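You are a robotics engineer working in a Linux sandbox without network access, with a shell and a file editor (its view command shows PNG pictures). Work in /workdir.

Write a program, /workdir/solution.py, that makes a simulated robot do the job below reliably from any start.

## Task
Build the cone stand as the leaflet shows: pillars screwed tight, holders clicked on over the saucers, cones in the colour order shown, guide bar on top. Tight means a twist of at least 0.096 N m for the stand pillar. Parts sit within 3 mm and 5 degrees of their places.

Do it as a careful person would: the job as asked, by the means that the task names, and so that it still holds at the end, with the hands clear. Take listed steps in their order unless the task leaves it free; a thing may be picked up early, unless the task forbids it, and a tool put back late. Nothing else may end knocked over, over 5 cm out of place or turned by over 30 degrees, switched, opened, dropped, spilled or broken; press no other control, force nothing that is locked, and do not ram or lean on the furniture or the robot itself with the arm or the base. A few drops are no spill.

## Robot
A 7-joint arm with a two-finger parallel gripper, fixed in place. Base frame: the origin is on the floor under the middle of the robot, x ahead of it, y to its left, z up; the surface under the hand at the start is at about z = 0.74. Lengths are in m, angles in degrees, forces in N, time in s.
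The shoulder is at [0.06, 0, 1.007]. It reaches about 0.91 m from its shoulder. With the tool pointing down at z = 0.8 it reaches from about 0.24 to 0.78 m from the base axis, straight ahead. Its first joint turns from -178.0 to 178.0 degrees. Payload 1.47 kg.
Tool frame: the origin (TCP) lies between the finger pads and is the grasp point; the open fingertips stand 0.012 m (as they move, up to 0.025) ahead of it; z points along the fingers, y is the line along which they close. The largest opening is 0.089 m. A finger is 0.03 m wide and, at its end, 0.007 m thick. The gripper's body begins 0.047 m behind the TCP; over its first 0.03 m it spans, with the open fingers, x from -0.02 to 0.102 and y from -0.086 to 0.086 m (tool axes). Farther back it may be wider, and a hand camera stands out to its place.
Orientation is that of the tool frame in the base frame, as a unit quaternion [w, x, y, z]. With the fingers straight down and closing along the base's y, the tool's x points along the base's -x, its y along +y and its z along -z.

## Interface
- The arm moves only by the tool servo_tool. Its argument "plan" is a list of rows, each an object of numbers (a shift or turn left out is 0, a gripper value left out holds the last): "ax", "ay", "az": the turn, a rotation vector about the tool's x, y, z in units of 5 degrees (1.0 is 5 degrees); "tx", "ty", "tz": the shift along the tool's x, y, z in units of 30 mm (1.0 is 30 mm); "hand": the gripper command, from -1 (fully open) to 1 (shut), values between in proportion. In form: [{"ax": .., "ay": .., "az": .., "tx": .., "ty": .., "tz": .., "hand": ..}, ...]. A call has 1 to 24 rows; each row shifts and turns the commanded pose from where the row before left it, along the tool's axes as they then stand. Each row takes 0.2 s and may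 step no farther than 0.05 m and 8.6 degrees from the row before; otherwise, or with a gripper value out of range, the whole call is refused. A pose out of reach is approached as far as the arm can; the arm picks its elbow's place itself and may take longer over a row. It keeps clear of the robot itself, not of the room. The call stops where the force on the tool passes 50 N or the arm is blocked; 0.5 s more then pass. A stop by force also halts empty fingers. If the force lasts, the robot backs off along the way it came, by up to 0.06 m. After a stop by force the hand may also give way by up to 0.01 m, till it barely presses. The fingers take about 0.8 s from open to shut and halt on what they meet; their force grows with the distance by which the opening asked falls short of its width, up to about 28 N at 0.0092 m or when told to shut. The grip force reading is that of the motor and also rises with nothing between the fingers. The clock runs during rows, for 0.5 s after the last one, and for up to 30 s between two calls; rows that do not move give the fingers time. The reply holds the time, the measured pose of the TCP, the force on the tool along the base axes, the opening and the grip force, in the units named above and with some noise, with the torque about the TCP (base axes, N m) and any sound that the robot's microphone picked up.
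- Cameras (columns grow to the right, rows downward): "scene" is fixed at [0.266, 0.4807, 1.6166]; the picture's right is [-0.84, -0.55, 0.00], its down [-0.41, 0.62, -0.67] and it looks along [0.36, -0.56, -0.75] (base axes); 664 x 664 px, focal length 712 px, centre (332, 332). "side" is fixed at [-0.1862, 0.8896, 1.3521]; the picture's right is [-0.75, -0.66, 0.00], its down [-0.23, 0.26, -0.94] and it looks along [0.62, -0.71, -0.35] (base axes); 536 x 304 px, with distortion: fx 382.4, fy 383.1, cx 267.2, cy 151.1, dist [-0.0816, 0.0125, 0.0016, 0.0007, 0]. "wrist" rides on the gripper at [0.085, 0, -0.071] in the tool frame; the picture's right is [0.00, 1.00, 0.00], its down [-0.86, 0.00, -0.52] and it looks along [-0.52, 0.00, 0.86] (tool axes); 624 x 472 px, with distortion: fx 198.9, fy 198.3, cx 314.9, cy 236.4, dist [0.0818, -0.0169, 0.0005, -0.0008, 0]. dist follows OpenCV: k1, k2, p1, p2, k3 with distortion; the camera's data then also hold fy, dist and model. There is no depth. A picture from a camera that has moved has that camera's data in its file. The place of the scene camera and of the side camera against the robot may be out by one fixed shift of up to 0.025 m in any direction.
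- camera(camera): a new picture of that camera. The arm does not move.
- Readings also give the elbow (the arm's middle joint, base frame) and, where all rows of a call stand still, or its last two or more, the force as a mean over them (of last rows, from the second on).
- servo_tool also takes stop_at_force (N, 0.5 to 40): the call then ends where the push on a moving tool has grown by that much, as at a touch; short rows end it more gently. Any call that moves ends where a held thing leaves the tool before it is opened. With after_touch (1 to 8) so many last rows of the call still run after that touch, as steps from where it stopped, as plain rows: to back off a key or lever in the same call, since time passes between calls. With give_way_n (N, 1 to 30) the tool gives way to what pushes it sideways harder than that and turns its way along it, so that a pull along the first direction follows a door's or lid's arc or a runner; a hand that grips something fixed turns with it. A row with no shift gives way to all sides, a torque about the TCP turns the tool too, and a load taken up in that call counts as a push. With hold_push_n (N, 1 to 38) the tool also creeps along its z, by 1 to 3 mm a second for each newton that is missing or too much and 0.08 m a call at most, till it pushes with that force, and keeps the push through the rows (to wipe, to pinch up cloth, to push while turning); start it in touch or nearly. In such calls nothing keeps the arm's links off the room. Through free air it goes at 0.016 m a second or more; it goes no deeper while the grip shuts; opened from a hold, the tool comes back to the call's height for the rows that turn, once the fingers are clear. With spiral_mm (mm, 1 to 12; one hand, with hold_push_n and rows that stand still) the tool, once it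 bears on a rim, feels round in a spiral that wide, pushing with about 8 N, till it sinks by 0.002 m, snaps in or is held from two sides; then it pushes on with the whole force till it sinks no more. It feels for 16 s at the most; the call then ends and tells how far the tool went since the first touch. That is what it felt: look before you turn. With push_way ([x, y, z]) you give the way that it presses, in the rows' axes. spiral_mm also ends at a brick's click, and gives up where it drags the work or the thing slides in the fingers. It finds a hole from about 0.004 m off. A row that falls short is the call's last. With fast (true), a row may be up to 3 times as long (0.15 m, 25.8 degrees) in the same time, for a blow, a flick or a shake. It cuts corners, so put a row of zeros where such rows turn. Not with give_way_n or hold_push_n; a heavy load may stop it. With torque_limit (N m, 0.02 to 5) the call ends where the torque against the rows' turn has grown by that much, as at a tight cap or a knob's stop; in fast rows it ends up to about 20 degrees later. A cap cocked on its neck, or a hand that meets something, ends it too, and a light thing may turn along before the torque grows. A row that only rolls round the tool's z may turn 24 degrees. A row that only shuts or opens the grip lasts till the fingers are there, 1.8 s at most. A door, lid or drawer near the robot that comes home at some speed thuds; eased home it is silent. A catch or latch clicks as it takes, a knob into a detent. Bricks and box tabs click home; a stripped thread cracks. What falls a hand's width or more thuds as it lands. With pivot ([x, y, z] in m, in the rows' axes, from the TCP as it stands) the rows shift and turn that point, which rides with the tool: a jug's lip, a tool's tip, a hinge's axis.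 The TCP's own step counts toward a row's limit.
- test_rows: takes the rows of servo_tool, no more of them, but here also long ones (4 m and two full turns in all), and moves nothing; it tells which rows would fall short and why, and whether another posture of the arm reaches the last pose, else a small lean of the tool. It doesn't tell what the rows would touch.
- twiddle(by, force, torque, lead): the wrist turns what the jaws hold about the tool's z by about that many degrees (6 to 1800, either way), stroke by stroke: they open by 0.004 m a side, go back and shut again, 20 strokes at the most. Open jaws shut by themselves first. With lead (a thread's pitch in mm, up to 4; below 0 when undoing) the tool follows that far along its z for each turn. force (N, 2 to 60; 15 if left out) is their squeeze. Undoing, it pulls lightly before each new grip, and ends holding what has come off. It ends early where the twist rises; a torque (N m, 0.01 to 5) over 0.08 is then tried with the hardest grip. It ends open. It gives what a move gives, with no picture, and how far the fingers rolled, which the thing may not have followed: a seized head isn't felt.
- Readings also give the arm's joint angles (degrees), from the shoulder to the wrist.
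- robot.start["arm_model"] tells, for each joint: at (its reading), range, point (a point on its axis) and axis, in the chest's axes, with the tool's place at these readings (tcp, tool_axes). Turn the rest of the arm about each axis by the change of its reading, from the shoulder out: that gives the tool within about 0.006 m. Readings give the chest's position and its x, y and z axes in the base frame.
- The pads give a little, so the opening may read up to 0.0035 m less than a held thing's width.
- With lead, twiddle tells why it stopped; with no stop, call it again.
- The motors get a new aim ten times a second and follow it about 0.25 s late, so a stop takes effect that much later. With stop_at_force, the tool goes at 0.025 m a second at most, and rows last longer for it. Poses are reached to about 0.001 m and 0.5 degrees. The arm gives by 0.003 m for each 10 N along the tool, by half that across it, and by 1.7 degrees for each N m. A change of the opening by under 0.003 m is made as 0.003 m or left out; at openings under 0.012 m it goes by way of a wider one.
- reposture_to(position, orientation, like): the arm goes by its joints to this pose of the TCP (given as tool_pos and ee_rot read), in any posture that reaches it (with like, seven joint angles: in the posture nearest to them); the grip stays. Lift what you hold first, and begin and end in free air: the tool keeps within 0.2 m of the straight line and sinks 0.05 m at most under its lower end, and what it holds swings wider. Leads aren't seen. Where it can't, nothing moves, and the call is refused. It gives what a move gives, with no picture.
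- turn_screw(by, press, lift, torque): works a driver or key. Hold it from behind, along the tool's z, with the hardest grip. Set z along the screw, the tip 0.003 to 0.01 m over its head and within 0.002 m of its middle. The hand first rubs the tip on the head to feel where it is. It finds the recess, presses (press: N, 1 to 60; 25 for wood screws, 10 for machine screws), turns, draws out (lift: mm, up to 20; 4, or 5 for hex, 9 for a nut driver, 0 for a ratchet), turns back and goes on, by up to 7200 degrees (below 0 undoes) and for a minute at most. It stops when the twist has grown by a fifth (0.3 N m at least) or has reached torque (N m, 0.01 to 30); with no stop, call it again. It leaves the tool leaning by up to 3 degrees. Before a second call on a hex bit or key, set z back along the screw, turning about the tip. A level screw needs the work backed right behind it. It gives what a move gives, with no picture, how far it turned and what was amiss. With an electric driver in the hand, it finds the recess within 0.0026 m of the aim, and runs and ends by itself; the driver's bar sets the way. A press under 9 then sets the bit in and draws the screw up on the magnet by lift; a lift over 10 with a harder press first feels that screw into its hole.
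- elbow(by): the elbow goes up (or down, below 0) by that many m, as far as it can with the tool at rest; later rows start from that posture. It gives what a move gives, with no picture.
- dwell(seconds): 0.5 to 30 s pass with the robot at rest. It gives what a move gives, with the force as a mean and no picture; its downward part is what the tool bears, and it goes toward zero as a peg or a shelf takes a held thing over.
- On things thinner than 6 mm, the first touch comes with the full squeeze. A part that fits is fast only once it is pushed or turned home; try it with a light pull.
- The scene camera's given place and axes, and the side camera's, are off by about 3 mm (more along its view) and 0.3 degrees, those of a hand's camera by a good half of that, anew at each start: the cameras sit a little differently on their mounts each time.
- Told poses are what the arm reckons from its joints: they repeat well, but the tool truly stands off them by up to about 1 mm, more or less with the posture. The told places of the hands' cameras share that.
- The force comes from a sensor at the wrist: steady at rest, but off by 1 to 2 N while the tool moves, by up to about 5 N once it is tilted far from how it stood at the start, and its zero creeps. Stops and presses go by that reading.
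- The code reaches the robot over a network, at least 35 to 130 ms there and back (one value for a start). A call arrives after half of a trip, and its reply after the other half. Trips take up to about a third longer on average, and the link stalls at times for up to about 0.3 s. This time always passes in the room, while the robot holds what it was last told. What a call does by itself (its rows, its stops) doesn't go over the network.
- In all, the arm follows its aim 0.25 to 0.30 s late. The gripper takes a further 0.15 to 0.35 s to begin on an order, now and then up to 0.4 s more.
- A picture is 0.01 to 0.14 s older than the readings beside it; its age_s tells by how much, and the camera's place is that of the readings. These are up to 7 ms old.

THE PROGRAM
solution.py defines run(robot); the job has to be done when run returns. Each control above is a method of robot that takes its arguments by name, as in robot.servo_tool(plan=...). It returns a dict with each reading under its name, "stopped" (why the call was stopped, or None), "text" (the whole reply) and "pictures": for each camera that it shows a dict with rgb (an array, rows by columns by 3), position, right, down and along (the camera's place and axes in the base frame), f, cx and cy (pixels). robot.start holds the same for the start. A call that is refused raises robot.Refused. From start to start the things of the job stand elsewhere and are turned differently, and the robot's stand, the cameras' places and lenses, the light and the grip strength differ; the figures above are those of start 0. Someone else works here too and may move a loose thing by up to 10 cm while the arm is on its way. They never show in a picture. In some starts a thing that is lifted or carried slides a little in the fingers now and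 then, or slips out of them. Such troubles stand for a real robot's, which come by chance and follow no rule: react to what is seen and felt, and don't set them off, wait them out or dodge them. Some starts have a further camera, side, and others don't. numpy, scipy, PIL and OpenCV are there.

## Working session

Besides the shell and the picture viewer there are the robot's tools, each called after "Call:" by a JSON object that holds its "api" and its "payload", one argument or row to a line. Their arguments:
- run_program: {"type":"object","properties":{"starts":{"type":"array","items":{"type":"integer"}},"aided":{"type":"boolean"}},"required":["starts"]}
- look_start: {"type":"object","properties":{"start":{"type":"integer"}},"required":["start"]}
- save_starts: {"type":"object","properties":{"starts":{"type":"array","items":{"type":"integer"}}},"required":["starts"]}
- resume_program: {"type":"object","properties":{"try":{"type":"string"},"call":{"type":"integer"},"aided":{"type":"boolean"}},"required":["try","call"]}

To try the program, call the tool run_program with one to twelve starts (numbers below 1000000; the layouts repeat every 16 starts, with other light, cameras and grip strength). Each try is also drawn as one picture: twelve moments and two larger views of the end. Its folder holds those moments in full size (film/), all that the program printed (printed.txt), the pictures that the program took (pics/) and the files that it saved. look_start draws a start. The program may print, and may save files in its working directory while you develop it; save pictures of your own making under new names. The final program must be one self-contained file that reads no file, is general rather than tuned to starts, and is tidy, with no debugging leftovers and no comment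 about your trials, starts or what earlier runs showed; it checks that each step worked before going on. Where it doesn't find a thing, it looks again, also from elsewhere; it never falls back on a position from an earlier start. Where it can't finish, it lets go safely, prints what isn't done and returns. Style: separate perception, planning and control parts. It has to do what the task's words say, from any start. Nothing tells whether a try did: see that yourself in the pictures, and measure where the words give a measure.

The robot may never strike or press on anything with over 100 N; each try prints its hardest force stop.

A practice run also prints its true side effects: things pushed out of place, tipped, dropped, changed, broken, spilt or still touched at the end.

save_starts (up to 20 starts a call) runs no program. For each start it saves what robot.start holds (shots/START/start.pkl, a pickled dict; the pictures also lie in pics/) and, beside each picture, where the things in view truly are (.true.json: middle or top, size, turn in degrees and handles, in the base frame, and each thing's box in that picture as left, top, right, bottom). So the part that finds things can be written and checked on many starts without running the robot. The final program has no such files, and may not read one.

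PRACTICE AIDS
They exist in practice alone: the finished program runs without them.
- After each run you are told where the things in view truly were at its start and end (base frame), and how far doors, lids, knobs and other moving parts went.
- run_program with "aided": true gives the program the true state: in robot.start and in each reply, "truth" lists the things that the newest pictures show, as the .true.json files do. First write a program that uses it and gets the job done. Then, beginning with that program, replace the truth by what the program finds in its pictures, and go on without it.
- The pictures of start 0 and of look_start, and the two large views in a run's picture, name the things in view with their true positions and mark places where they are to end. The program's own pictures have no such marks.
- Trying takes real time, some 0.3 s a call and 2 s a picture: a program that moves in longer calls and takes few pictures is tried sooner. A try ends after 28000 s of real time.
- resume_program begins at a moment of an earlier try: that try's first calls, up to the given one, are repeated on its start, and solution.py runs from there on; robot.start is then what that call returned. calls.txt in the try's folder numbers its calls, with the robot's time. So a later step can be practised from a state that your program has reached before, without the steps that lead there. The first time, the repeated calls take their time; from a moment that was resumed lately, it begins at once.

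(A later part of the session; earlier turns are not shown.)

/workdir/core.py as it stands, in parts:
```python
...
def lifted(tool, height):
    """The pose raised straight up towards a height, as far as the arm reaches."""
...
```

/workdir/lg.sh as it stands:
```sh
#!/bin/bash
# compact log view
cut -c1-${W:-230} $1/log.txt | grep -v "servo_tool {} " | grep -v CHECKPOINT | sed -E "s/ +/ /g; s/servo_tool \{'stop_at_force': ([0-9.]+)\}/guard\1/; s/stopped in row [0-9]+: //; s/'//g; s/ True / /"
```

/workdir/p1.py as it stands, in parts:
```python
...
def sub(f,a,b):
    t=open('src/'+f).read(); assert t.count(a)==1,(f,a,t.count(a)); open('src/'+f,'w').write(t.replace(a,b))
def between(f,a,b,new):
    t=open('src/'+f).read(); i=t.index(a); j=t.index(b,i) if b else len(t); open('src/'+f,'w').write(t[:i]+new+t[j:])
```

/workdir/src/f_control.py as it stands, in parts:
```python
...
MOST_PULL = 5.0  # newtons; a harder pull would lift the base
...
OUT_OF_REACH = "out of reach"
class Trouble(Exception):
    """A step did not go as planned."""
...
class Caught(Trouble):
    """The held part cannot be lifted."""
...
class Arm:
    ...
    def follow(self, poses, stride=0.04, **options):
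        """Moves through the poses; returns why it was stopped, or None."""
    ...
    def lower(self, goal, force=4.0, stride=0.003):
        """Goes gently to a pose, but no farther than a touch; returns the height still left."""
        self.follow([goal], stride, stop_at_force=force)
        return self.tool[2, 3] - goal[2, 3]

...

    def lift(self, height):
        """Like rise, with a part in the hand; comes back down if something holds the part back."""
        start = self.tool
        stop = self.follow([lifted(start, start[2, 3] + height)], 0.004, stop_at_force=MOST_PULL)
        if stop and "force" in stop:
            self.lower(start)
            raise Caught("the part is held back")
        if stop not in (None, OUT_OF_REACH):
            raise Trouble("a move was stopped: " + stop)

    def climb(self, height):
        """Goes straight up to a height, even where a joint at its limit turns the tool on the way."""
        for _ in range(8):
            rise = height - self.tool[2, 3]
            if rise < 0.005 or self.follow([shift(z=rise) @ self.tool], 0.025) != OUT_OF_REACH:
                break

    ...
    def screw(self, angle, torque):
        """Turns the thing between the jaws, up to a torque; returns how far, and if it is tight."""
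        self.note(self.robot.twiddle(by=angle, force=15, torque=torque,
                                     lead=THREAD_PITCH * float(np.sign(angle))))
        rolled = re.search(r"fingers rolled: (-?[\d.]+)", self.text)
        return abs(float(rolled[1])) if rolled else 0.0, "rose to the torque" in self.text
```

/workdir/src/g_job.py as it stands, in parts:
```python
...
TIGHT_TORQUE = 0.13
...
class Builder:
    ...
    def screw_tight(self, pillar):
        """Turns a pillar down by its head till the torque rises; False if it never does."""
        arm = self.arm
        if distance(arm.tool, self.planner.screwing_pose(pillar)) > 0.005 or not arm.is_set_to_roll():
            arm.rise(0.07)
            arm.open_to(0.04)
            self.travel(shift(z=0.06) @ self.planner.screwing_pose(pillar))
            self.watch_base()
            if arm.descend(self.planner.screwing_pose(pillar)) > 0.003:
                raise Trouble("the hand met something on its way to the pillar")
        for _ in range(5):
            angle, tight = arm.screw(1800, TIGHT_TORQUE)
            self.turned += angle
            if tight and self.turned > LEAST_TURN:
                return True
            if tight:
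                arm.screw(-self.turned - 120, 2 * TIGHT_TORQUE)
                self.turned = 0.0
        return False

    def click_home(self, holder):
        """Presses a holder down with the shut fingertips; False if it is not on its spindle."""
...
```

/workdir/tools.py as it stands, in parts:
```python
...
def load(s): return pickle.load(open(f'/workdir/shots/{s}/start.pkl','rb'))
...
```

Call:
{"api": "run_program", "payload": {
  "starts": [65,71,72,74],
  "aided": true
}}

```text
start 65: the program ran to its end; ended at 780 s after 281 calls; force stops 0; side effects: none; picture: runs/052_start65/film.png
truly, at the start (base frame, m): cone stand base middle [0.625, -0.085, 0.774], turned 91.0 degrees; cone saucer middle [0.469, 0.21, 0.755], turned -62.0 degrees; overlocker cone middle [0.704, 0.279, 0.799], turned 50.0 degrees; cone saucer middle [0.575, 0.147, 0.755], turned 91.0 degrees; overlocker cone middle [0.413, 0.362, 0.763], turned 43.0 degrees; cone saucer middle [0.69, 0.146, 0.755], turned -60.0 degrees; overlocker cone middle [0.555, 0.254, 0.799], turned 173.0 degrees; thread guide bar middle [0.617, -0.455, 0.761], turned 0.0 degrees; stand pillar middle [0.637, -0.385, 0.839], turned 90.0 degrees; stand pillar middle [0.717, -0.385, 0.839], turned 90.0 degrees; cone holder middle [0.67, -0.328, 0.764], turned -124.0 degrees; cone holder middle [0.517, -0.242, 0.755], turned 60.0 degrees; cone holder middle [0.564, -0.367, 0.764], turned 120.0 degrees
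truly, at the end (base frame, m): cone stand base middle [0.623, -0.084, 0.774], turned 91.0 degrees; cone saucer middle [0.469, 0.21, 0.755], turned -62.0 degrees; overlocker cone middle [0.704, 0.279, 0.799], turned 50.0 degrees; cone saucer middle [0.575, 0.147, 0.755], turned 91.0 degrees; overlocker cone middle [0.413, 0.362, 0.763], turned 43.0 degrees; cone saucer middle [0.69, 0.146, 0.755], turned -60.0 degrees; overlocker cone middle [0.555, 0.254, 0.799], turned 173.0 degrees; thread guide bar middle [0.617, -0.455, 0.761], turned 0.0 degrees; stand pillar middle [0.62, -0.212, 0.846], turned 176.0 degrees; stand pillar middle [0.616, 0.044, 0.846], turned 11.0 degrees; cone holder middle [0.673, -0.33, 0.764], turned -62.0 degrees; cone holder middle [0.517, -0.242, 0.755], turned 60.0 degrees; cone holder middle [0.563, -0.368, 0.764], turned 169.0 degrees; pillar parts board middle [0.617, -0.38, 0.749], turned -90.0 degrees; cone stand leaflet middle [0.896, -0.088, 0.873], turned -90.0 degrees
38 T the part is held back
63 T the pillar could not be fastened
94 T the part is held back
121 T the pillar could not be fastened
RuntimeError: stopped as asked at saucer
end 281 {'pillar': 2}

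start 71: the program ran to its end; ended at 659 s after 229 calls; force stops 0; side effects: none; picture: runs/052_start71/film.png
truly, at the start (base frame, m): cone stand base middle [0.557, 0.048, 0.774], turned 5.0 degrees; cone saucer middle [0.521, 0.221, 0.755], turned 158.0 degrees; overlocker cone middle [0.746, 0.373, 0.799], turned -123.0 degrees; cone saucer middle [0.617, 0.25, 0.755], turned 90.0 degrees; overlocker cone middle [0.487, 0.335, 0.799], turned -132.0 degrees; cone saucer middle [0.712, 0.25, 0.755], turned 90.0 degrees; overlocker cone middle [0.618, 0.456, 0.775], turned 4.0 degrees; thread guide bar middle [0.617, -0.355, 0.761], turned 0.0 degrees; stand pillar middle [0.637, -0.285, 0.839], turned 90.0 degrees; stand pillar middle [0.717, -0.285, 0.839], turned 90.0 degrees; cone holder middle [0.495, -0.266, 0.764], turned -87.0 degrees; cone holder middle [0.606, -0.183, 0.764], turned 39.0 degrees; cone holder middle [0.566, -0.259, 0.764], turned 73.0 degrees
truly, at the end (base frame, m): cone stand base middle [0.557, 0.049, 0.774], turned 5.0 degrees; cone saucer middle [0.521, 0.221, 0.755], turned 158.0 degrees; overlocker cone middle [0.746, 0.373, 0.799], turned -123.0 degrees; cone saucer middle [0.617, 0.25, 0.755], turned 90.0 degrees; overlocker cone middle [0.487, 0.335, 0.799], turned -132.0 degrees; cone saucer middle [0.712, 0.25, 0.755], turned 90.0 degrees; overlocker cone middle [0.618, 0.456, 0.775], turned 4.0 degrees; thread guide bar middle [0.617, -0.355, 0.761], turned 0.0 degrees; stand pillar middle [0.43, 0.042, 0.846], turned 101.0 degrees; stand pillar middle [0.684, 0.066, 0.846], turned -111.0 degrees; cone holder middle [0.492, -0.266, 0.764], turned -149.0 degrees; cone holder middle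 [0.601, -0.183, 0.764], turned -11.0 degrees; cone holder middle [0.568, -0.259, 0.764], turned 24.0 degrees; cone stand leaflet middle [0.863, 0.01, 0.873], turned -90.0 degrees; cone parts board middle [0.617, 0.3, 0.744], turned -90.0 degrees; pillar parts board middle [0.617, -0.28, 0.749], turned -90.0 degrees
74 T no part for the next step is found within reach
93 T no part for the next step is found within reach
195 T the pillar did not go on
RuntimeError: stopped as asked at saucer
end 229 {'pillar': 2}

start 72: the program ran to its end; ended at 364 s after 93 calls; force stops 0; side effects: none; picture: runs/052_start72/film.png
truly, at the start (base frame, m): cone stand base middle [0.557, -0.019, 0.774], turned -88.0 degrees; cone saucer middle [0.529, 0.222, 0.755], turned 170.0 degrees; overlocker cone middle [0.744, 0.326, 0.799], turned -64.0 degrees; cone saucer middle [0.688, 0.154, 0.755], turned 1.0 degrees; overlocker cone middle [0.428, 0.403, 0.763], turned 33.0 degrees; cone saucer middle [0.709, 0.232, 0.755], turned -81.0 degrees; overlocker cone middle [0.617, 0.3, 0.799], turned 90.0 degrees; thread guide bar middle [0.617, -0.405, 0.761], turned 0.0 degrees; stand pillar middle [0.637, -0.335, 0.839], turned 90.0 degrees; stand pillar middle [0.717, -0.335, 0.839], turned 90.0 degrees; cone holder middle [0.592, -0.199, 0.755], turned 116.0 degrees; cone holder middle [0.504, -0.192, 0.755], turned 103.0 degrees; cone holder middle [0.565, -0.289, 0.764], turned 115.0 degrees; pillar parts board middle [0.617, -0.33, 0.749], turned -90.0 degrees
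truly, at the end (base frame, m): cone stand base middle [0.557, -0.019, 0.774], turned -88.0 degrees; cone saucer middle [0.529, 0.222, 0.755], turned 170.0 degrees; overlocker cone middle [0.744, 0.326, 0.799], turned -64.0 degrees; cone saucer middle [0.688, 0.154, 0.755], turned 1.0 degrees; overlocker cone middle [0.428, 0.403, 0.763], turned 33.0 degrees; cone saucer middle [0.709, 0.232, 0.755], turned -81.0 degrees; overlocker cone middle [0.617, 0.3, 0.799], turned 90.0 degrees; thread guide bar middle [0.617, -0.405, 0.761], turned 0.0 degrees; stand pillar middle [0.558, 0.109, 0.846], turned 170.0 degrees; stand pillar middle [0.566, -0.146, 0.846], turned 82.0 degrees; cone holder middle [0.592, -0.199, 0.755], turned 116.0 degrees; cone holder middle [0.504, -0.192, 0.755], turned 103.0 degrees; cone holder middle [0.564, -0.29, 0.764], turned 165.0 degrees; pillar parts board middle [0.617, -0.33, 0.749], turned -90.0 degrees; cone stand leaflet middle [0.862, -0.039, 0.873], turned -90.0 degrees
RuntimeError: stopped as asked at saucer
end 93 {}

start 74: the program ran to its end; ended at 631 s after 194 calls; force stops 0; side effects: none; picture: runs/052_start74/film.png
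truly, at the start (base frame, m): cone stand base middle [0.572, 0.097, 0.774], turned 4.0 degrees; cone saucer middle [0.491, 0.309, 0.755], turned -58.0 degrees; overlocker cone middle [0.736, 0.417, 0.799], turned 123.0 degrees; cone saucer middle [0.599, 0.285, 0.755], turned 93.0 degrees; overlocker cone middle [0.493, 0.42, 0.799], turned 82.0 degrees; cone saucer middle [0.697, 0.26, 0.755], turned 49.0 degrees; overlocker cone middle [0.598, 0.392, 0.799], turned -71.0 degrees; thread guide bar middle [0.62, -0.311, 0.761], turned 0.0 degrees; stand pillar middle [0.641, -0.241, 0.839], turned 90.0 degrees; stand pillar middle [0.721, -0.242, 0.839], turned 90.0 degrees; cone holder middle [0.529, -0.06, 0.755], turned -47.0 degrees; cone holder middle [0.587, -0.207, 0.764], turned -44.0 degrees; cone holder middle [0.672, -0.137, 0.764], turned 7.0 degrees; cone parts board middle [0.617, 0.35, 0.744], turned -90.0 degrees
truly, at the end (base frame, m): cone stand base middle [0.571, 0.097, 0.774], turned 4.0 degrees; cone saucer middle [0.491, 0.309, 0.755], turned -58.0 degrees; overlocker cone middle [0.736, 0.417, 0.799], turned 123.0 degrees; cone saucer middle [0.599, 0.285, 0.755], turned 93.0 degrees; overlocker cone middle [0.493, 0.42, 0.799], turned 82.0 degrees; cone saucer middle [0.697, 0.26, 0.755], turned 49.0 degrees; overlocker cone middle [0.598, 0.392, 0.799], turned -71.0 degrees; thread guide bar middle [0.62, -0.311, 0.761], turned 0.0 degrees; stand pillar middle [0.443, 0.093, 0.846], turned 115.0 degrees; stand pillar middle [0.699, 0.11, 0.846], turned 82.0 degrees; cone holder middle [0.529, -0.06, 0.755], turned -47.0 degrees; cone holder middle [0.585, -0.209, 0.764], turned -106.0 degrees; cone holder middle [0.672, -0.14,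 0.764], turned -55.0 degrees; cone stand leaflet middle [0.867, 0.053, 0.873], turned -90.0 degrees; cone parts board middle [0.617, 0.35, 0.744], turned -90.0 degrees; pillar parts board middle [0.62, -0.237, 0.749], turned -90.0 degrees
68 T the pillar did not go on
134 T the pillar is not where it was
RuntimeError: stopped as asked at saucer
end 194 {'pillar': 2}
```

```bash
cd /workdir && W=200 ./lg.sh runs/052_start65 | awk '$1>=26 && $1<=135' | grep -v "refine\|track base" | cut -c1-165 | head -70
```

```text
 29 75.7 guard4.0 [0.6382, -0.384, 0.8938] F [-0.3, 0.2, 0.2] w 0.0377 J2 55 J3 -23 J7 19 
 29 75.7 lowered, left -0.2 mm, xy off [0.4 0.5]
 31 80.0 guard5.0 [0.6377, -0.3843, 0.9329] F [-0.6, 0.0, -0.7] w 0.0168 J2 56 J3 -23 J7 20 
 32 80.0 v12 held s0.30 pillar m0.39 err [0.8 0.5 0.1] tilt 0/0 <- [0.8 0.5 0.1] tilt 0/0
 34 83.9 v13 held s0.34 pillar m0.40 err [ 0.8 0.1 -0. ] tilt 0/0 <- [ 0.8 0.1 -0.1] tilt 0/0
 35 83.9 DROPPED pillar [0.6219, -0.2124, 0.9359]
 36 86.9 guard4.0 [0.6219, -0.2124, 0.9359] F [-0.1, -0.5, 0.0] w 0.0168 J2 28 J3 -19 J7 -12 
 36 86.9 lowered, left 19.2 mm, xy off [-0.3 -0.1]
 37 88.2 guard5.0 [0.623, -0.2127, 0.9398] F [0.1, -0.2, 2.7] w 0.0168 J2 27 J3 -19 J7 -12 TOUCH
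 38 89.2 guard4.0 [0.6231, -0.2124, 0.9398] F [0.1, -0.1, 6.6] w 0.0168 J2 27 J3 -19 J7 -12 
 38 89.2 lowered, left 3.9 mm, xy off [1.2 0. ]
 38 89.2 TROUBLE the part is held back
 52 112.0 STOCK v14-19 missing [] base 0.57
 52 112.0 MISSED stand pillar [0.711, -0.243, 0.76] 97
 58 131.8 guard4.0 [0.6212, -0.2119, 0.9055] F [-0.4, -0.1, 0.1] w 0.0403 J2 29 J3 -18 J7 -6 
 58 131.8 lowered, left -0.5 mm, xy off [-0.1 0.6]
 59 134.5 twiddle {by: 1800, force: 15, torque: 0.13, lead: 1.25} [0.6216, -0.2124, 0.9055] F [-0.3, 0.0, 0.2] w 0.0 J2 30 J3 -18 J7 -6 fingers rolled: 0.0 | strokes
 60 136.6 twiddle {by: 1800, force: 15, torque: 0.13, lead: 1.25} [0.6214, -0.2125, 0.9056] F [-0.4, -0.3, 0.3] w 0.0 J2 30 J3 -18 J7 -6 fingers rolled: 0.0 | stroke
 61 138.8 twiddle {by: 1800, force: 15, torque: 0.13, lead: 1.25} [0.6214, -0.2125, 0.9056] F [-0.2, -0.1, 0.4] w 0.0 J2 30 J3 -18 J7 -6 fingers rolled: 0.0 | stroke
 62 140.9 twiddle {by: 1800, force: 15, torque: 0.13, lead: 1.25} [0.6214, -0.2124, 0.9056] F [-0.4, 0.1, 0.2] w 0.0 J2 30 J3 -18 J7 -6 fingers rolled: 0.0 | strokes
 63 143.1 twiddle {by: 1800, force: 15, torque: 0.13, lead: 1.25} [0.6214, -0.2125, 0.9056] F [-0.4, 0.0, 0.3] w 0.0 J2 30 J3 -18 J7 -6 fingers rolled: 0.0 | strokes
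 63 143.1 TROUBLE the pillar could not be fastened
 76 165.0 STOCK v21-26 missing [] base 0.44
 76 165.0 pillar m0.38 err [1.1 1.4 0. ] tilt 0/0 [ 0.718 -0.384 0.839]
 76 165.0 pillar m0.43 err [0.7 1.2 0.9] tilt 97/97 [ 0.712 -0.242 0.761]
 76 165.0 PICK pillar [ 0.718 -0.384 0.839] mount cost 1.6 lean 20 w 0.017
 85 193.4 guard4.0 [0.7178, -0.3846, 0.8943] F [0.1, -0.3, 0.4] w 0.0367 J2 56 J3 -27 J7 27 
 85 193.4 lowered, left 0.3 mm, xy off [ 0. -0.6]
 87 194.8 DROPPED pillar [0.7175, -0.3848, 0.9125]
 88 197.9 guard5.0 [0.7175, -0.3848, 0.9125] F [-0.2, -0.2, 0.0] w 0.0173 J2 55 J3 -27 J7 27 
 88 197.9 TROUBLE a move was stopped: test drop
 89 201.3 guard5.0 [0.7177, -0.3843, 0.9621] F [0.0, -0.5, -0.6] w 0.0173 J2 55 J3 -27 J7 27 
 91 206.0 v29 held s0.29 pillar m0.33 err [ 0.8 0.9 17.8] tilt 0/0 <- [ 0.8 0.8 17.8] tilt 0/0
 92 208.8 guard4.0 [0.6184, 0.044, 0.925] F [-0.1, -0.4, 0.2] w 0.0173 J2 8 J3 -14 J7 4 TOUCH
 92 208.8 lowered, left 6.5 mm, xy off [-0.2 -0.8]
 93 210.0 guard5.0 [0.6197, 0.044, 0.9284] F [0.6, -0.3, 3.3] w 0.0173 J2 8 J3 -14 J7 4 TOUCH
 94 211.0 guard4.0 [0.6201, 0.0444, 0.9284] F [1.4, -0.5, 6.3] w 0.0173 J2 8 J3 -14 J7 4 
 94 211.0 lowered, left 3.4 mm, xy off [1.7 0.4]
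 94 211.0 TROUBLE the part is held back
 108 235.6 STOCK v30-35 missing [] base 0.59
 108 235.6 MISSED stand pillar [0.709, 0.065, 0.76] 99
 116 262.1 guard4.0 [0.6175, 0.0438, 0.906] F [0.1, -0.3, 0.3] w 0.0403 J2 21 J3 -15 J7 -4 
 116 262.1 lowered, left 0.0 mm, xy off [ 0.4 -0.6]
 117 264.9 twiddle {by: 1800, force: 15, torque: 0.13, lead: 1.25} [0.6174, 0.0439, 0.9059] F [-0.1, -0.1, 0.2] w 0.0 J2 21 J3 -15 J7 -4 fingers rolled: 0.0 | stroke
 118 267.0 twiddle {by: 1800, force: 15, torque: 0.13, lead: 1.25} [0.6174, 0.0439, 0.9059] F [-0.2, -0.3, 0.1] w 0.0 J2 21 J3 -15 J7 -4 fingers rolled: 0.0 | stroke
 119 269.1 twiddle {by: 1800, force: 15, torque: 0.13, lead: 1.25} [0.6174, 0.0439, 0.9059] F [-0.1, -0.5, 0.3] w 0.0 J2 21 J3 -15 J7 -4 fingers rolled: 0.0 | stroke
 120 271.3 twiddle {by: 1800, force: 15, torque: 0.13, lead: 1.25} [0.6174, 0.0439, 0.9059] F [0.0, -0.4, 0.1] w 0.0 J2 21 J3 -15 J7 -4 fingers rolled: 0.0 | strokes
 121 273.4 twiddle {by: 1800, force: 15, torque: 0.13, lead: 1.25} [0.6174, 0.0439, 0.9059] F [-0.2, -0.4, 0.2] w 0.0 J2 21 J3 -15 J7 -4 fingers rolled: 0.0 | stroke
 121 273.4 TROUBLE the pillar could not be fastened
 134 295.3 STOCK v37-42 missing [] base 0.42
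 134 295.3 pillar m0.46 err [ 0.5 -0.5 -0.4] tilt 98/98 [ 0.711 -0.242 0.76 ]
 134 295.3 pillar m0.41 err [-0.1 1.2 0. ] tilt 98/99 [0.709 0.066 0.76 ]
 134 295.3 PICK pillar [0.709 0.066 0.76 ] rest cost 4.6 lean 9 w 0.018
```

```bash
cd /workdir && python - <<'EOF'
import pickle,glob
last=None
for f in sorted(glob.glob('runs/052_start65/v*.pkl')):
    for t in pickle.load(open(f,'rb'))['truth']:
        if 'leaflet' in t['name'] and t['centre']!=last: last=t['centre']; print(f[-8:],last)
EOF
for s in 102 100 81 78; do W=200 ./lg.sh runs/051_start$s | grep -B5 "held back" | grep "guard" | cut -c1-100; done; sed -n '/^MOST_PULL/p;/def note/,/def servo/p' src/f_control.py
```

```text
v002.pkl [0.862, -0.089, 0.873]
v018.pkl [0.877, -0.087, 0.873]
v034.pkl [0.896, -0.088, 0.873]
 40 96.6 guard5.0 [0.6873, -0.0458, 0.9064] F [0.3, -0.6, -0.7] w 0.0168 J2 36 J3 -19 J7 -6 TOUCH
 41 97.5 guard4.0 [0.6869, -0.0463, 0.9062] F [0.0, -1.2, -0.3] w 0.0168 J2 36 J3 -19 J7 -7 
 90 295.0 guard5.0 [0.4448, 0.0382, 0.9071] F [1.0, -0.1, -0.4] w 0.0168 J2 -16 J3 9 J7 -8 TOUCH
 91 296.2 guard4.0 [0.4449, 0.0382, 0.9071] F [-0.3, -0.4, 0.1] w 0.0168 J2 -16 J3 9 J7 -8 TOUCH
 54 111.3 guard5.0 [0.6677, 0.1366, 0.9058] F [-0.1, 0.5, -1.1] w 0.0166 J2 34 J3 -18 J7 -15 TOUCH
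 55 112.1 guard4.0 [0.6675, 0.1367, 0.9057] F [-0.1, 0.4, -0.5] w 0.0166 J2 34 J3 -18 J7 -15 
 116 347.5 guard5.0 [0.6853, -0.1182, 0.9056] F [0.2, 0.3, -1.0] w 0.017 J2 31 J3 -10 J7 -4 TOUCH
 117 348.3 guard4.0 [0.6854, -0.1183, 0.9051] F [0.1, 0.0, -0.4] w 0.017 J2 31 J3 -10 J7 -4 
 48 100.5 guard5.0 [0.6216, -0.2124, 0.9107] F [-0.3, -0.4, 3.2] w 0.0167 J2 28 J3 -5 J7 -8 TOUCH
 49 101.7 guard4.0 [0.622, -0.2123, 0.9107] F [-0.4, -0.4, -0.8] w 0.0167 J2 28 J3 -5 J7 -8 TOUCH
 97 288.3 guard5.0 [0.6171, 0.0445, 0.9096] F [0.9, -0.8, 1.9] w 0.0167 J2 9 J3 2 J7 7 TOUCH
 98 289.6 guard4.0 [0.618, 0.0448, 0.9094] F [0.2, -0.6, -0.8] w 0.0167 J2 9 J3 2 J7 8 TOUCH
 43 104.2 guard5.0 [0.5645, -0.1608, 0.9064] F [0.1, 0.5, -0.6] w 0.0168 J2 15 J3 -6 J7 6 TOUCH
 44 105.1 guard4.0 [0.5643, -0.1608, 0.9063] F [0.5, 0.4, 0.0] w 0.0168 J2 15 J3 -6 J7 6 
 98 305.0 guard5.0 [0.5421, 0.0955, 0.9185] F [0.8, 0.3, -0.8] w 0.0168 J2 0 J3 3 J7 9 TOUCH
 99 305.9 guard4.0 [0.5418, 0.0951, 0.918] F [0.9, 0.5, -0.2] w 0.0168 J2 0 J3 3 J7 9 
MOST_PULL = 5.0  # newtons; a harder pull would lift the base
    def note(self, reply):
        w, x, y, z = reply["ee_rot"]
        self.tool = pose(reply["tool_pos"], Rotation.from_quat((x, y, z, w)).as_matrix())
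        self.opening, self.joints = reply["width"], reply["joint angles"]
        self.text = reply.get("text", "")
        self.stopped = reply.get("stopped") or (OUT_OF_REACH if OUT_OF_REACH in self.text else None)
        return self.stopped

    def servo(self, rows, **options):
```

```bash
cd /workdir && cat > p2.py <<'EOF'
from p1 import *
between('f_control.py',"    def lift(self","    def climb(self",'''    def lift(self, height):
        """Like rise, with a part in the hand; comes back down if something holds the part back."""
        start, goal = self.tool, lifted(self.tool, self.tool[2, 3] + height)
        for _ in range(3):
            before, stop = self.tool[2, 3], self.follow([goal], 0.004, stop_at_force=MOST_PULL)
            if stop in (None, OUT_OF_REACH):
                return
            if "force" not in stop:
                raise Trouble("a move was stopped: " + stop)
            if self.tool[2, 3] < before + 0.002:  # or else the part may just have come free
                break
        self.lower(start)
        raise Caught("the part is held back")

''')
sub('g_job.py',"""            if tight:
                arm.screw(-self.turned - 120, 2 * TIGHT_TORQUE)
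                self.turned = 0.0
""","""            if tight:
                arm.screw(-self.turned - 120, 2 * TIGHT_TORQUE)
                self.turned = 0.0
            elif not angle:
                break
""")
EOF
python p2.py; sed -n '/def screw(/,$p' src/f_control.py; DROP="{'pillar':(0.7,2),'stop':'saucer'}" SEED=5 python build.py dev.py; W=200 ./lg.sh runs/052_start71 | awk '$1>=50 && $1<=215' | grep  "TROUB\|PICK\|STOCK\|MISS\|DROP\|DRAG\|pillar m" | grep -v refine | cut -c1-125 | head -50
```

```text
    def screw(self, angle, torque):
        """Turns the thing between the jaws, up to a torque; returns how far, and if it is tight."""
        self.note(self.robot.twiddle(by=angle, force=15, torque=torque,
                                     lead=THREAD_PITCH * float(np.sign(angle))))
        rolled = re.search(r"fingers rolled: (-?[\d.]+)", self.text)
        return abs(float(rolled[1])) if rolled else 0.0, "rose to the torque" in self.text
 58 224.0 v19 held s0.36 pillar m0.46 err [-1.4 0.9 -0.5] tilt 0/0 <- [-1.4 0.7 -0.5] tilt 0/0
 59 224.0 DROPPED pillar [0.7156, -0.051, 0.9403]
 60 228.4 TROUBLE a move was stopped: test drop
 74 252.3 STOCK v20-25 missing [] base 0.46
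 74 252.3 pillar m0.61 err [-1.3 1.1 0.9] tilt 90/90 [ 0.752 -0.011 0.749]
 74 252.3 TROUBLE no part for the next step is found within reach
 87 291.5 STOCK v26-31 missing [] base 0.46
 87 291.5 pillar m0.61 err [-1.4 1. 1. ] tilt 90/90 [ 0.752 -0.011 0.749]
 92 324.7 DRAG [ 0.749 -0.065 0.78 ] [-0.031 -0.016 0. ]
 93 327.3 TROUBLE no part for the next step is found within reach
 106 350.4 STOCK v33-38 missing [] base 0.46
 106 350.4 pillar m0.61 err [-1.4 0.5 0.5] tilt 90/90 [ 0.733 -0.025 0.749]
 106 350.4 PICK pillar [ 0.733 -0.025 0.749] rest cost 5.1 lean 30 w 0.018
 118 387.9 v41 held s0.32 pillar m0.46 err [-0.8 0.8 0.1] tilt 90/90 <- [-1. 0.8 0.1] tilt 90/90
 119 387.9 DROPPED pillar [0.6151, -0.1983, 0.8715]
 120 393.2 TROUBLE a move was stopped: test drop
 134 417.1 STOCK v42-47 missing [] base 0.46
 134 417.1 pillar m0.47 err [-1. 2. 0.4] tilt 90/90 [ 0.722 -0.177 0.757]
 134 417.1 PICK pillar [ 0.722 -0.177 0.757] rest cost 3.6 lean 30 w 0.018
 144 447.8 v50 held s0.32 pillar m0.37 err [-0.4 1.7 0.5] tilt 90/90 <- [-0.6 1.8 0.5] tilt 90/90
 147 456.2 v51 held s0.26 pillar m0.38 err [-0.7 -0.2 1.1] tilt 0/0 <- [-0.7 -0.2 1.1] tilt 0/0
 151 460.8 v52 held s0.26 pillar m0.37 err [-0.9 0.7 0.7] tilt 0/0 <- [-0.9 0.7 0.7] tilt 0/0
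 154 465.6 PICK pillar [ 0.336 -0.317 0.83 ] mount cost 0.0 lean 0 w 0.017
 167 487.3 v55 held s0.21 pillar m0.29 err [ 1.2 -0.4 32.6] tilt 1/1 <- [ 1.1 -0.6 32.5] tilt 0/1
 170 494.8 v56 held s0.26 pillar m0.30 err [ 0.6 0.6 32.6] tilt 0/0 <- [ 0.6 0.6 32.5] tilt 0/0
 173 497.8 v57 held s0.27 pillar m0.32 err [0.7 0.4 0.6] tilt 0/0 <- [0.8 0.3 0.5] tilt 0/0
 180 506.5 v58 held s0.25 pillar m0.28 err [1.3 0.9 0.5] tilt 0/1 <- [0.6 0.8 0.4] tilt 0/1
 184 510.3 v59 held s0.25 pillar m0.28 err [2.4 0.8 0.7] tilt 1/1 <- [1.4 0.7 0.6] tilt 0/1
 189 514.9 v60 held s0.23 pillar m0.25 err [ 3.7 2.1 -0. ] tilt 1/2 <- [ 2.8 2. -0.1] tilt 0/2
 193 518.7 v61 held s0.22 pillar m0.25 err [ 4.2 1.5 -0.4] tilt 0/3 <- [ 3.7 1.5 -0.4] tilt 0/3
 195 522.2 TROUBLE the pillar did not go on
 198 526.5 v62 held s0.33 pillar m0.44 err [-0.3 1.2 1.6] tilt 4/4 <- [4.8 1.8 0.4] tilt 0/4
 203 532.0 v63 held s0.31 pillar m0.37 err [-0.4 0.3 1.5] tilt 0/0 <- [-0.4 0.3 1.5] tilt 0/0
 212 542.0 v64 held s0.29 pillar m0.31 err [0.5 0.7 0.9] tilt 0/0 <- [0.2 0.7 1. ] tilt 0/0
```

```bash
cd /workdir && W=200 ./lg.sh runs/052_start71 | awk '$1>=160 && $1<=215' | grep -v "refine\|track base" | cut -c1-125 | head -60; cat e64.py | head -40
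```

```text
 164 483.0 guard4.0 [0.3346, -0.3164, 0.8848] F [-0.2, -0.1, 0.3] w 0.0374 J2 -3 J3 -10 J7 -20 
 164 483.0 lowered, left -0.2 mm, xy off [-0.5 -0.3]
 166 487.3 guard5.0 [0.3346, -0.3157, 0.9254] F [0.4, 0.0, -1.5] w 0.0196 J2 -7 J3 -10 J7 -20 
 167 487.3 v55 held s0.21 pillar m0.29 err [ 1.2 -0.4 32.6] tilt 1/1 <- [ 1.1 -0.6 32.5] tilt 0/1
 170 494.8 v56 held s0.26 pillar m0.30 err [ 0.6 0.6 32.6] tilt 0/0 <- [ 0.6 0.6 32.5] tilt 0/0
 171 496.5 guard4.0 [0.6819, 0.0662, 0.9418] F [0.0, 0.3, 0.3] w 0.0196 J2 33 J3 15 J7 5 TOUCH
 171 496.5 lowered, left 24.1 mm, xy off [-0.2 0.2]
 172 497.8 guard5.0 [0.6815, 0.066, 0.9503] F [0.1, -0.1, -0.9] w 0.0196 J2 32 J3 15 J7 5 
 173 497.8 v57 held s0.27 pillar m0.32 err [0.7 0.4 0.6] tilt 0/0 <- [0.8 0.3 0.5] tilt 0/0
 178 505.4 guard1.5 [0.6835, 0.0623, 0.942] F [0.0, 0.3, 0.1] w 0.0196 J2 33 J3 15 J7 4 TOUCH
 178 505.4 lowered, left 12.3 mm, xy off [0.8 0.3]
 179 506.5 guard5.0 [0.683, 0.0619, 0.9491] F [0.2, 0.3, -1.0] w 0.0196 J2 33 J3 15 J7 4 
 180 506.5 v58 held s0.25 pillar m0.28 err [1.3 0.9 0.5] tilt 0/1 <- [0.6 0.8 0.4] tilt 0/1
 182 509.2 guard4.0 [0.683, 0.0667, 0.9419] F [-0.1, -0.1, 0.7] w 0.0196 J2 34 J3 15 J7 5 TOUCH
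 182 509.2 lowered, left 12.3 mm, xy off [0.5 0.6]
 183 510.3 guard5.0 [0.6827, 0.0661, 0.9492] F [0.1, -0.1, -1.0] w 0.0196 J2 34 J3 15 J7 4 
 184 510.3 v59 held s0.25 pillar m0.28 err [2.4 0.8 0.7] tilt 1/1 <- [1.4 0.7 0.6] tilt 0/1
 187 513.8 guard4.0 [0.6829, 0.0664, 0.9419] F [0.0, 0.6, 0.6] w 0.0196 J2 34 J3 15 J7 4 TOUCH
 187 513.8 lowered, left 12.4 mm, xy off [ 0.6 -0.7]
 188 514.9 guard5.0 [0.6823, 0.0672, 0.9484] F [0.2, 0.5, -0.5] w 0.0196 J2 34 J3 15 J7 4 
 189 514.9 v60 held s0.23 pillar m0.25 err [ 3.7 2.1 -0. ] tilt 1/2 <- [ 2.8 2. -0.1] tilt 0/2
 191 517.6 guard4.0 [0.6843, 0.0648, 0.942] F [0.4, 0.1, 0.2] w 0.0196 J2 36 J3 14 J7 4 TOUCH
 191 517.6 lowered, left 12.5 mm, xy off [ 0.5 -0.4]
 192 518.7 guard5.0 [0.6836, 0.0646, 0.949] F [-0.1, 0.7, -0.4] w 0.0196 J2 36 J3 14 J7 4 
 193 518.7 v61 held s0.22 pillar m0.25 err [ 4.2 1.5 -0.4] tilt 0/3 <- [ 3.7 1.5 -0.4] tilt 0/3
 195 522.2 guard4.0 [0.6822, 0.0663, 0.9327] F [-0.2, -0.1, 0.6] w 0.0196 J2 36 J3 14 J7 4 TOUCH
 195 522.2 lowered, left 3.3 mm, xy off [-0.1 0.1]
 195 522.2 TROUBLE the pillar did not go on
 196 525.4 guard5.0 [0.6817, 0.0665, 0.9826] F [-0.4, 0.7, -1.0] w 0.0196 J2 35 J3 14 J7 4 
 198 526.5 v62 held s0.33 pillar m0.44 err [-0.3 1.2 1.6] tilt 4/4 <- [4.8 1.8 0.4] tilt 0/4
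 199 529.5 guard4.0 [0.682, 0.0671, 0.9491] F [0.1, -0.2, -1.1] w 0.0196 J2 31 J3 14 J7 4 
 199 529.5 lowered, left 0.6 mm, xy off [-0.2 1.1]
 203 532.0 v63 held s0.31 pillar m0.37 err [-0.4 0.3 1.5] tilt 0/0 <- [-0.4 0.3 1.5] tilt 0/0
 210 541.0 guard1.5 [0.6833, 0.063, 0.9416] F [0.2, 0.5, 0.0] w 0.0196 J2 32 J3 14 J7 3 TOUCH
 210 541.0 lowered, left 13.1 mm, xy off [0.4 1. ]
 211 542.0 guard5.0 [0.6834, 0.0628, 0.9484] F [0.2, 0.3, -1.0] w 0.0196 J2 32 J3 14 J7 3 
 212 542.0 v64 held s0.29 pillar m0.31 err [0.5 0.7 0.9] tilt 0/0 <- [0.2 0.7 1. ] tilt 0/0
from dv import *
import sys,itertools,copy as cp
C=pickle.load(open('v/hcases2.pkl','rb')); K=KINDS['pillar']
data=[]
for c in C:
    if (c['w']=='0.017' and c['r']<35) or c['tilt']>170 or (c['r'],c['s'],c['n'])==(41,65,69): continue
    v,sc,d=vload(c['r'],c['n'],c['s']); v.likely={'plain':v.likely['plain']}; v.camera.rays=v.camera.masks=v.rgb=sc.bare_table=sc.cloth_height=None; data.append((c,v,sc))
def resample(solid,least):
    hull=ConvexHull(solid.corners); spacing=np.clip(np.ptp(solid.corners,axis=0).max()/30,.003,.008); samples=[]
    for face,nb in enumerate(hull.neighbors):
        for other in nb[nb>face]:
            f,s=hull.equations[[face,other],:3]
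            if f@s>.9999: continue
            a,b=solid.corners[np.intersect1d(*hull.simplices[[face,other]])]; count=max(least,round(np.linalg.norm(b-a)/spacing))
            samples+=[(a+(b-a)*(k+.5)/count,unit(b-a),f,s) for k in range(count)]
    solid.edge_points,solid.edge_ways,*solid.edge_faces=np.transpose(samples,(1,0,2)); solid.edge_sharp=np.sum(solid.edge_faces[0]*solid.edge_faces[1],axis=1)<.7
def track(self,view,P):
    held,tool=self.held,view.tool
    pads=np.array([0,0,fingertip_reach(view.opening)-0.008])
    height=apply(inverse(self.in_tool),pads)[2]
    spin=turn('z',30*(view.opening>ON_CORNERS)); base=tool@self.in_tool
    def prior(places,angles):
        lever=np.eye(6); lever[:3,3:]=np.cross(np.eye(3),(0,0,height-held.kind.middle[2])).T
        return lever.T@stiffness(base@spin,places,angles,base)@lever
    firm=prior((.0003,.0003,.0003),(P['fx'],.3,2)); slack=prior((P['lat'],.0003,.004),(P['rx'],P['sw'],P['spin']))
    frame=base@spin
    trials=[(frame,firm,FINE[2:]),(frame,slack,COARSE),(frame,slack,FINE)]
    slips=[shift(z=-z) for z in P['slides']]+[shift(z=height)@turn('y',a)@shift(z=-height) for a in P['swings']]
    trials+=[(base@s@spin,slack,FINE) for s in slips]
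    others=[o for o in self.things if o is not held]; copies=[]
    for f,pr,re in trials:
        c=Thing(held.kind,f); fit({c:pr},[view],others,re); copies.append(c)
    def merit(c):
        rel=inverse(frame)@c.pose; sw=np.degrees(np.linalg.norm(rotation_between(frame,c.pose)[:2]))
        up=apply(inverse(self.as_grasped)@inverse(tool),c.pose[:3,3])[2]
        return c.support*(P['fav'] if c is copies[0] else 1)*np.exp(-sw/P['pen'])*(up<P['up'])
    best=max(copies,key=merit)
    held.pose,held.support=best.pose@inverse(spin),best.support; self.in_tool=inverse(tool)@held.pose
def run(P,verbose=False):
    resample(K.solids[0],P['least']); res={'0.017':[],'0.018':[]}; cur=None
```

Call:
{"api": "run_program", "payload": {
  "starts": [65,67],
  "aided": true
}}

```text
start 65: the program ran to its end; ended at 377 s after 88 calls; force stops 0; side effects: none; picture: runs/053_start65/film.png
truly, at the start (base frame, m): cone stand base middle [0.625, -0.085, 0.774], turned 91.0 degrees; cone saucer middle [0.469, 0.21, 0.755], turned -62.0 degrees; overlocker cone middle [0.704, 0.279, 0.799], turned 50.0 degrees; cone saucer middle [0.575, 0.147, 0.755], turned 91.0 degrees; overlocker cone middle [0.413, 0.362, 0.763], turned 43.0 degrees; cone saucer middle [0.69, 0.146, 0.755], turned -60.0 degrees; overlocker cone middle [0.555, 0.254, 0.799], turned 173.0 degrees; thread guide bar middle [0.617, -0.455, 0.761], turned 0.0 degrees; stand pillar middle [0.637, -0.385, 0.839], turned 90.0 degrees; stand pillar middle [0.717, -0.385, 0.839], turned 90.0 degrees; cone holder middle [0.67, -0.328, 0.764], turned -124.0 degrees; cone holder middle [0.517, -0.242, 0.755], turned 60.0 degrees; cone holder middle [0.564, -0.367, 0.764], turned 120.0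 degrees
truly, at the end (base frame, m): cone stand base middle [0.624, -0.085, 0.774], turned 91.0 degrees; cone saucer middle [0.469, 0.21, 0.755], turned -62.0 degrees; overlocker cone middle [0.704, 0.279, 0.799], turned 50.0 degrees; cone saucer middle [0.575, 0.147, 0.755], turned 91.0 degrees; overlocker cone middle [0.413, 0.362, 0.763], turned 43.0 degrees; cone saucer middle [0.69, 0.146, 0.755], turned -60.0 degrees; overlocker cone middle [0.555, 0.254, 0.799], turned 173.0 degrees; thread guide bar middle [0.617, -0.455, 0.761], turned 0.0 degrees; stand pillar middle [0.622, -0.213, 0.846], turned 140.0 degrees; stand pillar middle [0.617, 0.043, 0.846], turned 103.0 degrees; cone holder middle [0.673, -0.33, 0.764], turned -62.0 degrees; cone holder middle [0.517, -0.242, 0.755], turned 60.0 degrees; cone holder middle [0.563, -0.368, 0.764], turned 169.0 degrees; cone parts board middle [0.608, 0.213, 0.744], turned -90.0 degrees; cone stand leaflet middle [0.862, -0.089, 0.873], turned -90.0 degrees; blue sample shorts middle [0.599, 0.443, 0.771], its own corners (two of the hem, then the upper outer ends) [[0.558, 0.403, 0.741], [0.685, 0.431, 0.742], [0.65, 0.481, 0.741], [0.514, 0.49, 0.741]], the middle of its top edge [0.603, 0.551, 0.744], 23% lying open
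65 T the part is held back
RuntimeError: stopped as asked at saucer
end 88 {'pillar': 1}

start 67: the program ran to its end; ended at 868 s after 459 calls; force stops 0; side effects: none; picture: runs/053_start67/film.png
truly, at the start (base frame, m): cone stand base middle [0.679, 0.024, 0.774], turned -94.0 degrees; cone saucer middle [0.519, 0.264, 0.755], turned -175.0 degrees; overlocker cone middle [0.83, 0.318, 0.763], turned 65.0 degrees; cone saucer middle [0.603, 0.25, 0.755], turned 87.0 degrees; overlocker cone middle [0.497, 0.404, 0.799], turned 131.0 degrees; cone saucer middle [0.697, 0.245, 0.755], turned 87.0 degrees; overlocker cone middle [0.647, 0.324, 0.799], turned -15.0 degrees; thread guide bar middle [0.617, -0.355, 0.761], turned 0.0 degrees; stand pillar middle [0.637, -0.285, 0.839], turned 90.0 degrees; stand pillar middle [0.717, -0.285, 0.839], turned 90.0 degrees; cone holder middle [0.7, -0.194, 0.764], turned -30.0 degrees; cone holder middle [0.54, -0.1, 0.755], turned -159.0 degrees; cone holder middle [0.63, -0.182, 0.764], turned 35.0 degrees; pillar parts board middle [0.617, -0.28, 0.749], turned -90.0 degrees
truly, at the end (base frame, m): cone stand base middle [0.679, 0.024, 0.774], turned -94.0 degrees; cone saucer middle [0.519, 0.264, 0.755], turned -175.0 degrees; overlocker cone middle [0.83, 0.318, 0.763], turned 65.0 degrees; cone saucer middle [0.603, 0.25, 0.755], turned 87.0 degrees; overlocker cone middle [0.497, 0.404, 0.799], turned 131.0 degrees; cone saucer middle [0.697, 0.245, 0.755], turned 87.0 degrees; overlocker cone middle [0.647, 0.324, 0.799], turned -15.0 degrees; thread guide bar middle [0.617, -0.355, 0.761], turned 0.0 degrees; stand pillar middle [0.693, 0.152, 0.846], turned 109.0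 degrees; stand pillar middle [0.674, -0.104, 0.846], turned -114.0 degrees; cone holder middle [0.671, -0.205, 0.764], turned -110.0 degrees; cone holder middle [0.54, -0.1, 0.755], turned -159.0 degrees; cone holder middle [0.601, -0.133, 0.755], turned -106.0 degrees; cone stand leaflet middle [0.865, 0.011, 0.873], turned -89.0 degrees; pillar parts board middle [0.617, -0.28, 0.749], turned -90.0 degrees
282 T the pillar did not go on
392 T the pillar did not go on
396 T there is no room to put the pillar down as it is h
398 T stopped in row 11: the held thing left the tool; t
RuntimeError: stopped as asked at saucer
end 453 {'pillar': 2}
```

```bash
cd /workdir && W=200 ./lg.sh runs/053_start67 | awk '$1>=150 && $1<=400' | grep -v "refine\|track base\|guard5" | sed -E 's/ J2.*J7 -?[0-9]+//' | grep -v "guard4" | cut -c1-105 | sed -n '1,44p;70,100p'
```

```text
 151 407.5 v45 held s0.39 pillar m0.43 err [1.6 0.4 1.5] tilt 0/1 <- [1.5 0.4 1.4] tilt 0/1
 155 411.8 lowered, left 13.9 mm, xy off [0.2 0.6]
 157 412.8 v46 held s0.40 pillar m0.44 err [1.8 0.7 1.2] tilt 1/2 <- [1.7 0.7 1.1] tilt 0/2
 161 417.1 lowered, left 13.9 mm, xy off [-0.2 0.9]
 163 418.2 v47 held s0.40 pillar m0.43 err [ 2. -0.1 1.8] tilt 1/1 <- [ 1.9 -0.1 1.7] tilt 0/1
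 167 422.5 lowered, left 13.9 mm, xy off [0.7 0.2]
 169 423.5 v48 held s0.39 pillar m0.43 err [1.4 0. 1.8] tilt 0/2 <- [1.3 0.1 1.8] tilt 0/2
 171 426.2 lowered, left 13.9 mm, xy off [1. 0.]
 173 427.3 v49 held s0.39 pillar m0.44 err [2. 0.4 1.7] tilt 0/1 <- [2. 0.4 1.7] tilt 0/1
 177 431.6 lowered, left 14.2 mm, xy off [0.1 0.7]
 179 432.6 v50 held s0.40 pillar m0.44 err [ 1.7 -0.4 1.8] tilt 0/1 <- [ 1.7 -0.4 1.8] tilt 0/1
 183 437.0 lowered, left 14.1 mm, xy off [0.2 0. ]
 185 438.0 v51 held s0.39 pillar m0.44 err [ 2.3 -0.2 2.1] tilt 1/2 <- [ 2.3 -0.3 2. ] tilt 0/2
 189 442.4 lowered, left 14.0 mm, xy off [0.3 0. ]
 191 443.4 v52 held s0.38 pillar m0.43 err [1.8 0.2 1.5] tilt 0/2 <- [1.8 0.2 1.5] tilt 0/2
 193 446.2 lowered, left 14.0 mm, xy off [0.3 0. ]
 195 447.2 v53 held s0.38 pillar m0.42 err [ 2.2 -0.1 2.3] tilt 0/2 <- [ 2.1 -0.1 2.2] tilt 0/2
 197 449.9 lowered, left 14.4 mm, xy off [-0.2 0.5]
 199 450.9 v54 held s0.37 pillar m0.42 err [1.8 0.6 1.3] tilt 0/2 <- [1.8 0.5 1.3] tilt 0/2
 203 455.1 lowered, left 14.4 mm, xy off [ 0.1 -0.1]
 205 456.2 v55 held s0.36 pillar m0.42 err [2.5 0.8 2. ] tilt 0/2 <- [2.5 0.8 2. ] tilt 0/2
 207 458.9 lowered, left 14.8 mm, xy off [0.2 0.6]
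 209 459.9 v56 held s0.36 pillar m0.41 err [2. 0.9 2. ] tilt 1/2 <- [2.1 0.9 1.9] tilt 0/2
 213 464.3 lowered, left 14.6 mm, xy off [ 0.6 -0.1]
 215 465.3 v57 held s0.35 pillar m0.40 err [1.6 0.3 2.4] tilt 0/2 <- [1.6 0.3 2.3] tilt 0/2
 217 468.0 lowered, left 14.5 mm, xy off [0.1 1.1]
 219 469.4 v58 held s0.35 pillar m0.40 err [2. 0.5 1.2] tilt 0/2 <- [2. 0.5 1.2] tilt 0/2
 223 473.6 lowered, left 14.4 mm, xy off [0. 0.1]
 225 474.6 v59 held s0.36 pillar m0.43 err [2.6 0.4 1.9] tilt 0/2 <- [2.6 0.4 1.9] tilt 0/2
 228 478.1 lowered, left 15.0 mm, xy off [0.5 0.1]
 230 479.1 v60 held s0.35 pillar m0.40 err [2.6 0.4 2.3] tilt 0/2 <- [2.7 0.3 2.2] tilt 0/2
 232 481.8 lowered, left 14.7 mm, xy off [0.6 0.3]
 234 482.9 v61 held s0.35 pillar m0.41 err [2.1 1. 2. ] tilt 0/2 <- [2.1 1. 2. ] tilt 0/2
 237 486.4 lowered, left 14.8 mm, xy off [0.4 0.6]
 239 487.4 v62 held s0.35 pillar m0.42 err [2.4 1.4 2.1] tilt 0/2 <- [2.5 1.4 2.1] tilt 0/2
 241 490.1 lowered, left 14.9 mm, xy off [0.8 0.2]
 243 491.2 v63 held s0.34 pillar m0.40 err [2.4 1.1 2. ] tilt 1/3 <- [2.4 1.1 2. ] tilt 0/3
 247 495.6 lowered, left 15.0 mm, xy off [0.1 0.5]
 249 496.7 v64 held s0.34 pillar m0.39 err [1.9 1.2 2.2] tilt 1/3 <- [2. 1.2 2.2] tilt 0/3
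 253 501.1 lowered, left 14.9 mm, xy off [ 0.1 -0.5]
 255 502.2 v65 held s0.36 pillar m0.42 err [1.8 1.5 2. ] tilt 0/2 <- [1.8 1.5 2. ] tilt 0/2
 257 504.9 lowered, left 14.6 mm, xy off [0.3 0.3]
 259 506.0 v66 held s0.36 pillar m0.42 err [2.6 1.4 2. ] tilt 0/2 <- [2.7 1.3 2. ] tilt 0/2
 261 508.6 lowered, left 14.9 mm, xy off [-0.3 0.2]
 325 579.6 lowered, left 12.8 mm, xy off [-0. -0.3]
 327 580.6 v79 held s0.30 pillar m0.37 err [ 1.4 2. -0.3] tilt 0/1 <- [ 1.4 2. -0.4] tilt 0/1
 331 585.0 lowered, left 12.7 mm, xy off [0. 0.7]
 333 586.2 v80 held s0.30 pillar m0.35 err [ 1.6 1.6 -0.2] tilt 0/1 <- [ 1.6 1.7 -0.3] tilt 0/1
 335 588.8 lowered, left 13.2 mm, xy off [ 0.3 -0.3]
 337 589.9 v81 held s0.30 pillar m0.35 err [ 1.1 1.4 -0. ] tilt 1/1 <- [ 1.2 1.4 -0.1] tilt 0/1
 339 592.4 lowered, left 13.0 mm, xy off [0.7 0. ]
 341 593.5 v82 held s0.30 pillar m0.35 err [1.9 2. 0.3] tilt 0/1 <- [1.9 2. 0.2] tilt 0/1
 345 597.8 lowered, left 12.9 mm, xy off [ 0.2 -0.3]
 347 598.9 v83 held s0.31 pillar m0.37 err [1.8 1.8 0.4] tilt 0/1 <- [1.9 1.8 0.3] tilt 0/1
 349 601.4 lowered, left 13.5 mm, xy off [0.3 0.4]
 351 602.4 v84 held s0.31 pillar m0.36 err [1.7 2.1 1. ] tilt 0/1 <- [1.7 2.1 0.9] tilt 0/1
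 353 605.1 lowered, left 13.3 mm, xy off [ 0.6 -0.4]
 355 606.1 v85 held s0.31 pillar m0.36 err [1.5 1.9 0.4] tilt 0/1 <- [1.5 1.9 0.4] tilt 0/1
 359 610.4 lowered, left 13.5 mm, xy off [0.5 0.8]
 361 611.5 v86 held s0.31 pillar m0.37 err [1.4 2. 0.8] tilt 0/1 <- [1.5 2. 0.7] tilt 0/1
 363 614.1 lowered, left 13.3 mm, xy off [0.6 0.2]
 365 615.1 v87 held s0.31 pillar m0.36 err [1.5 2.4 1. ] tilt 1/2 <- [1.5 2.5 0.9] tilt 1/2
 367 617.8 lowered, left 13.5 mm, xy off [0.4 0.2]
 369 618.9 v88 held s0.31 pillar m0.37 err [1.3 2.3 0.6] tilt 0/1 <- [1.3 2.3 0.5] tilt 0/1
 373 623.1 lowered, left 14.1 mm, xy off [-0.2 -0.1]
 375 624.2 v89 held s0.31 pillar m0.38 err [1.4 2.3 1.2] tilt 0/2 <- [1.5 2.3 1.2] tilt 0/2
 377 626.9 lowered, left 13.7 mm, xy off [ 0.3 -0.3]
 379 627.9 v90 held s0.31 pillar m0.38 err [1.7 2.1 1.1] tilt 0/2 <- [1.7 2.1 1.1] tilt 0/2
 381 630.5 lowered, left 13.8 mm, xy off [-0. 0.1]
 383 631.6 v91 held s0.32 pillar m0.38 err [1.5 2.1 0.8] tilt 1/2 <- [1.6 2.2 0.8] tilt 0/2
 387 636.0 lowered, left 13.9 mm, xy off [0.3 0.4]
 389 637.0 v92 held s0.13 pillar m0.17 err [15.1 24. 12. ] tilt 3/14 <- [15.1 24.2 11.9] tilt 0/14
 392 640.3 lowered, left 21.8 mm, xy off [ 0.5 -0.1]
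 392 640.3 TROUBLE the pillar did not go on
 395 652.9 reposture_to {} [0.6465, -0.1246, 1.1503] F [0.5, -0.5, -0.9] w 0.0164 
```

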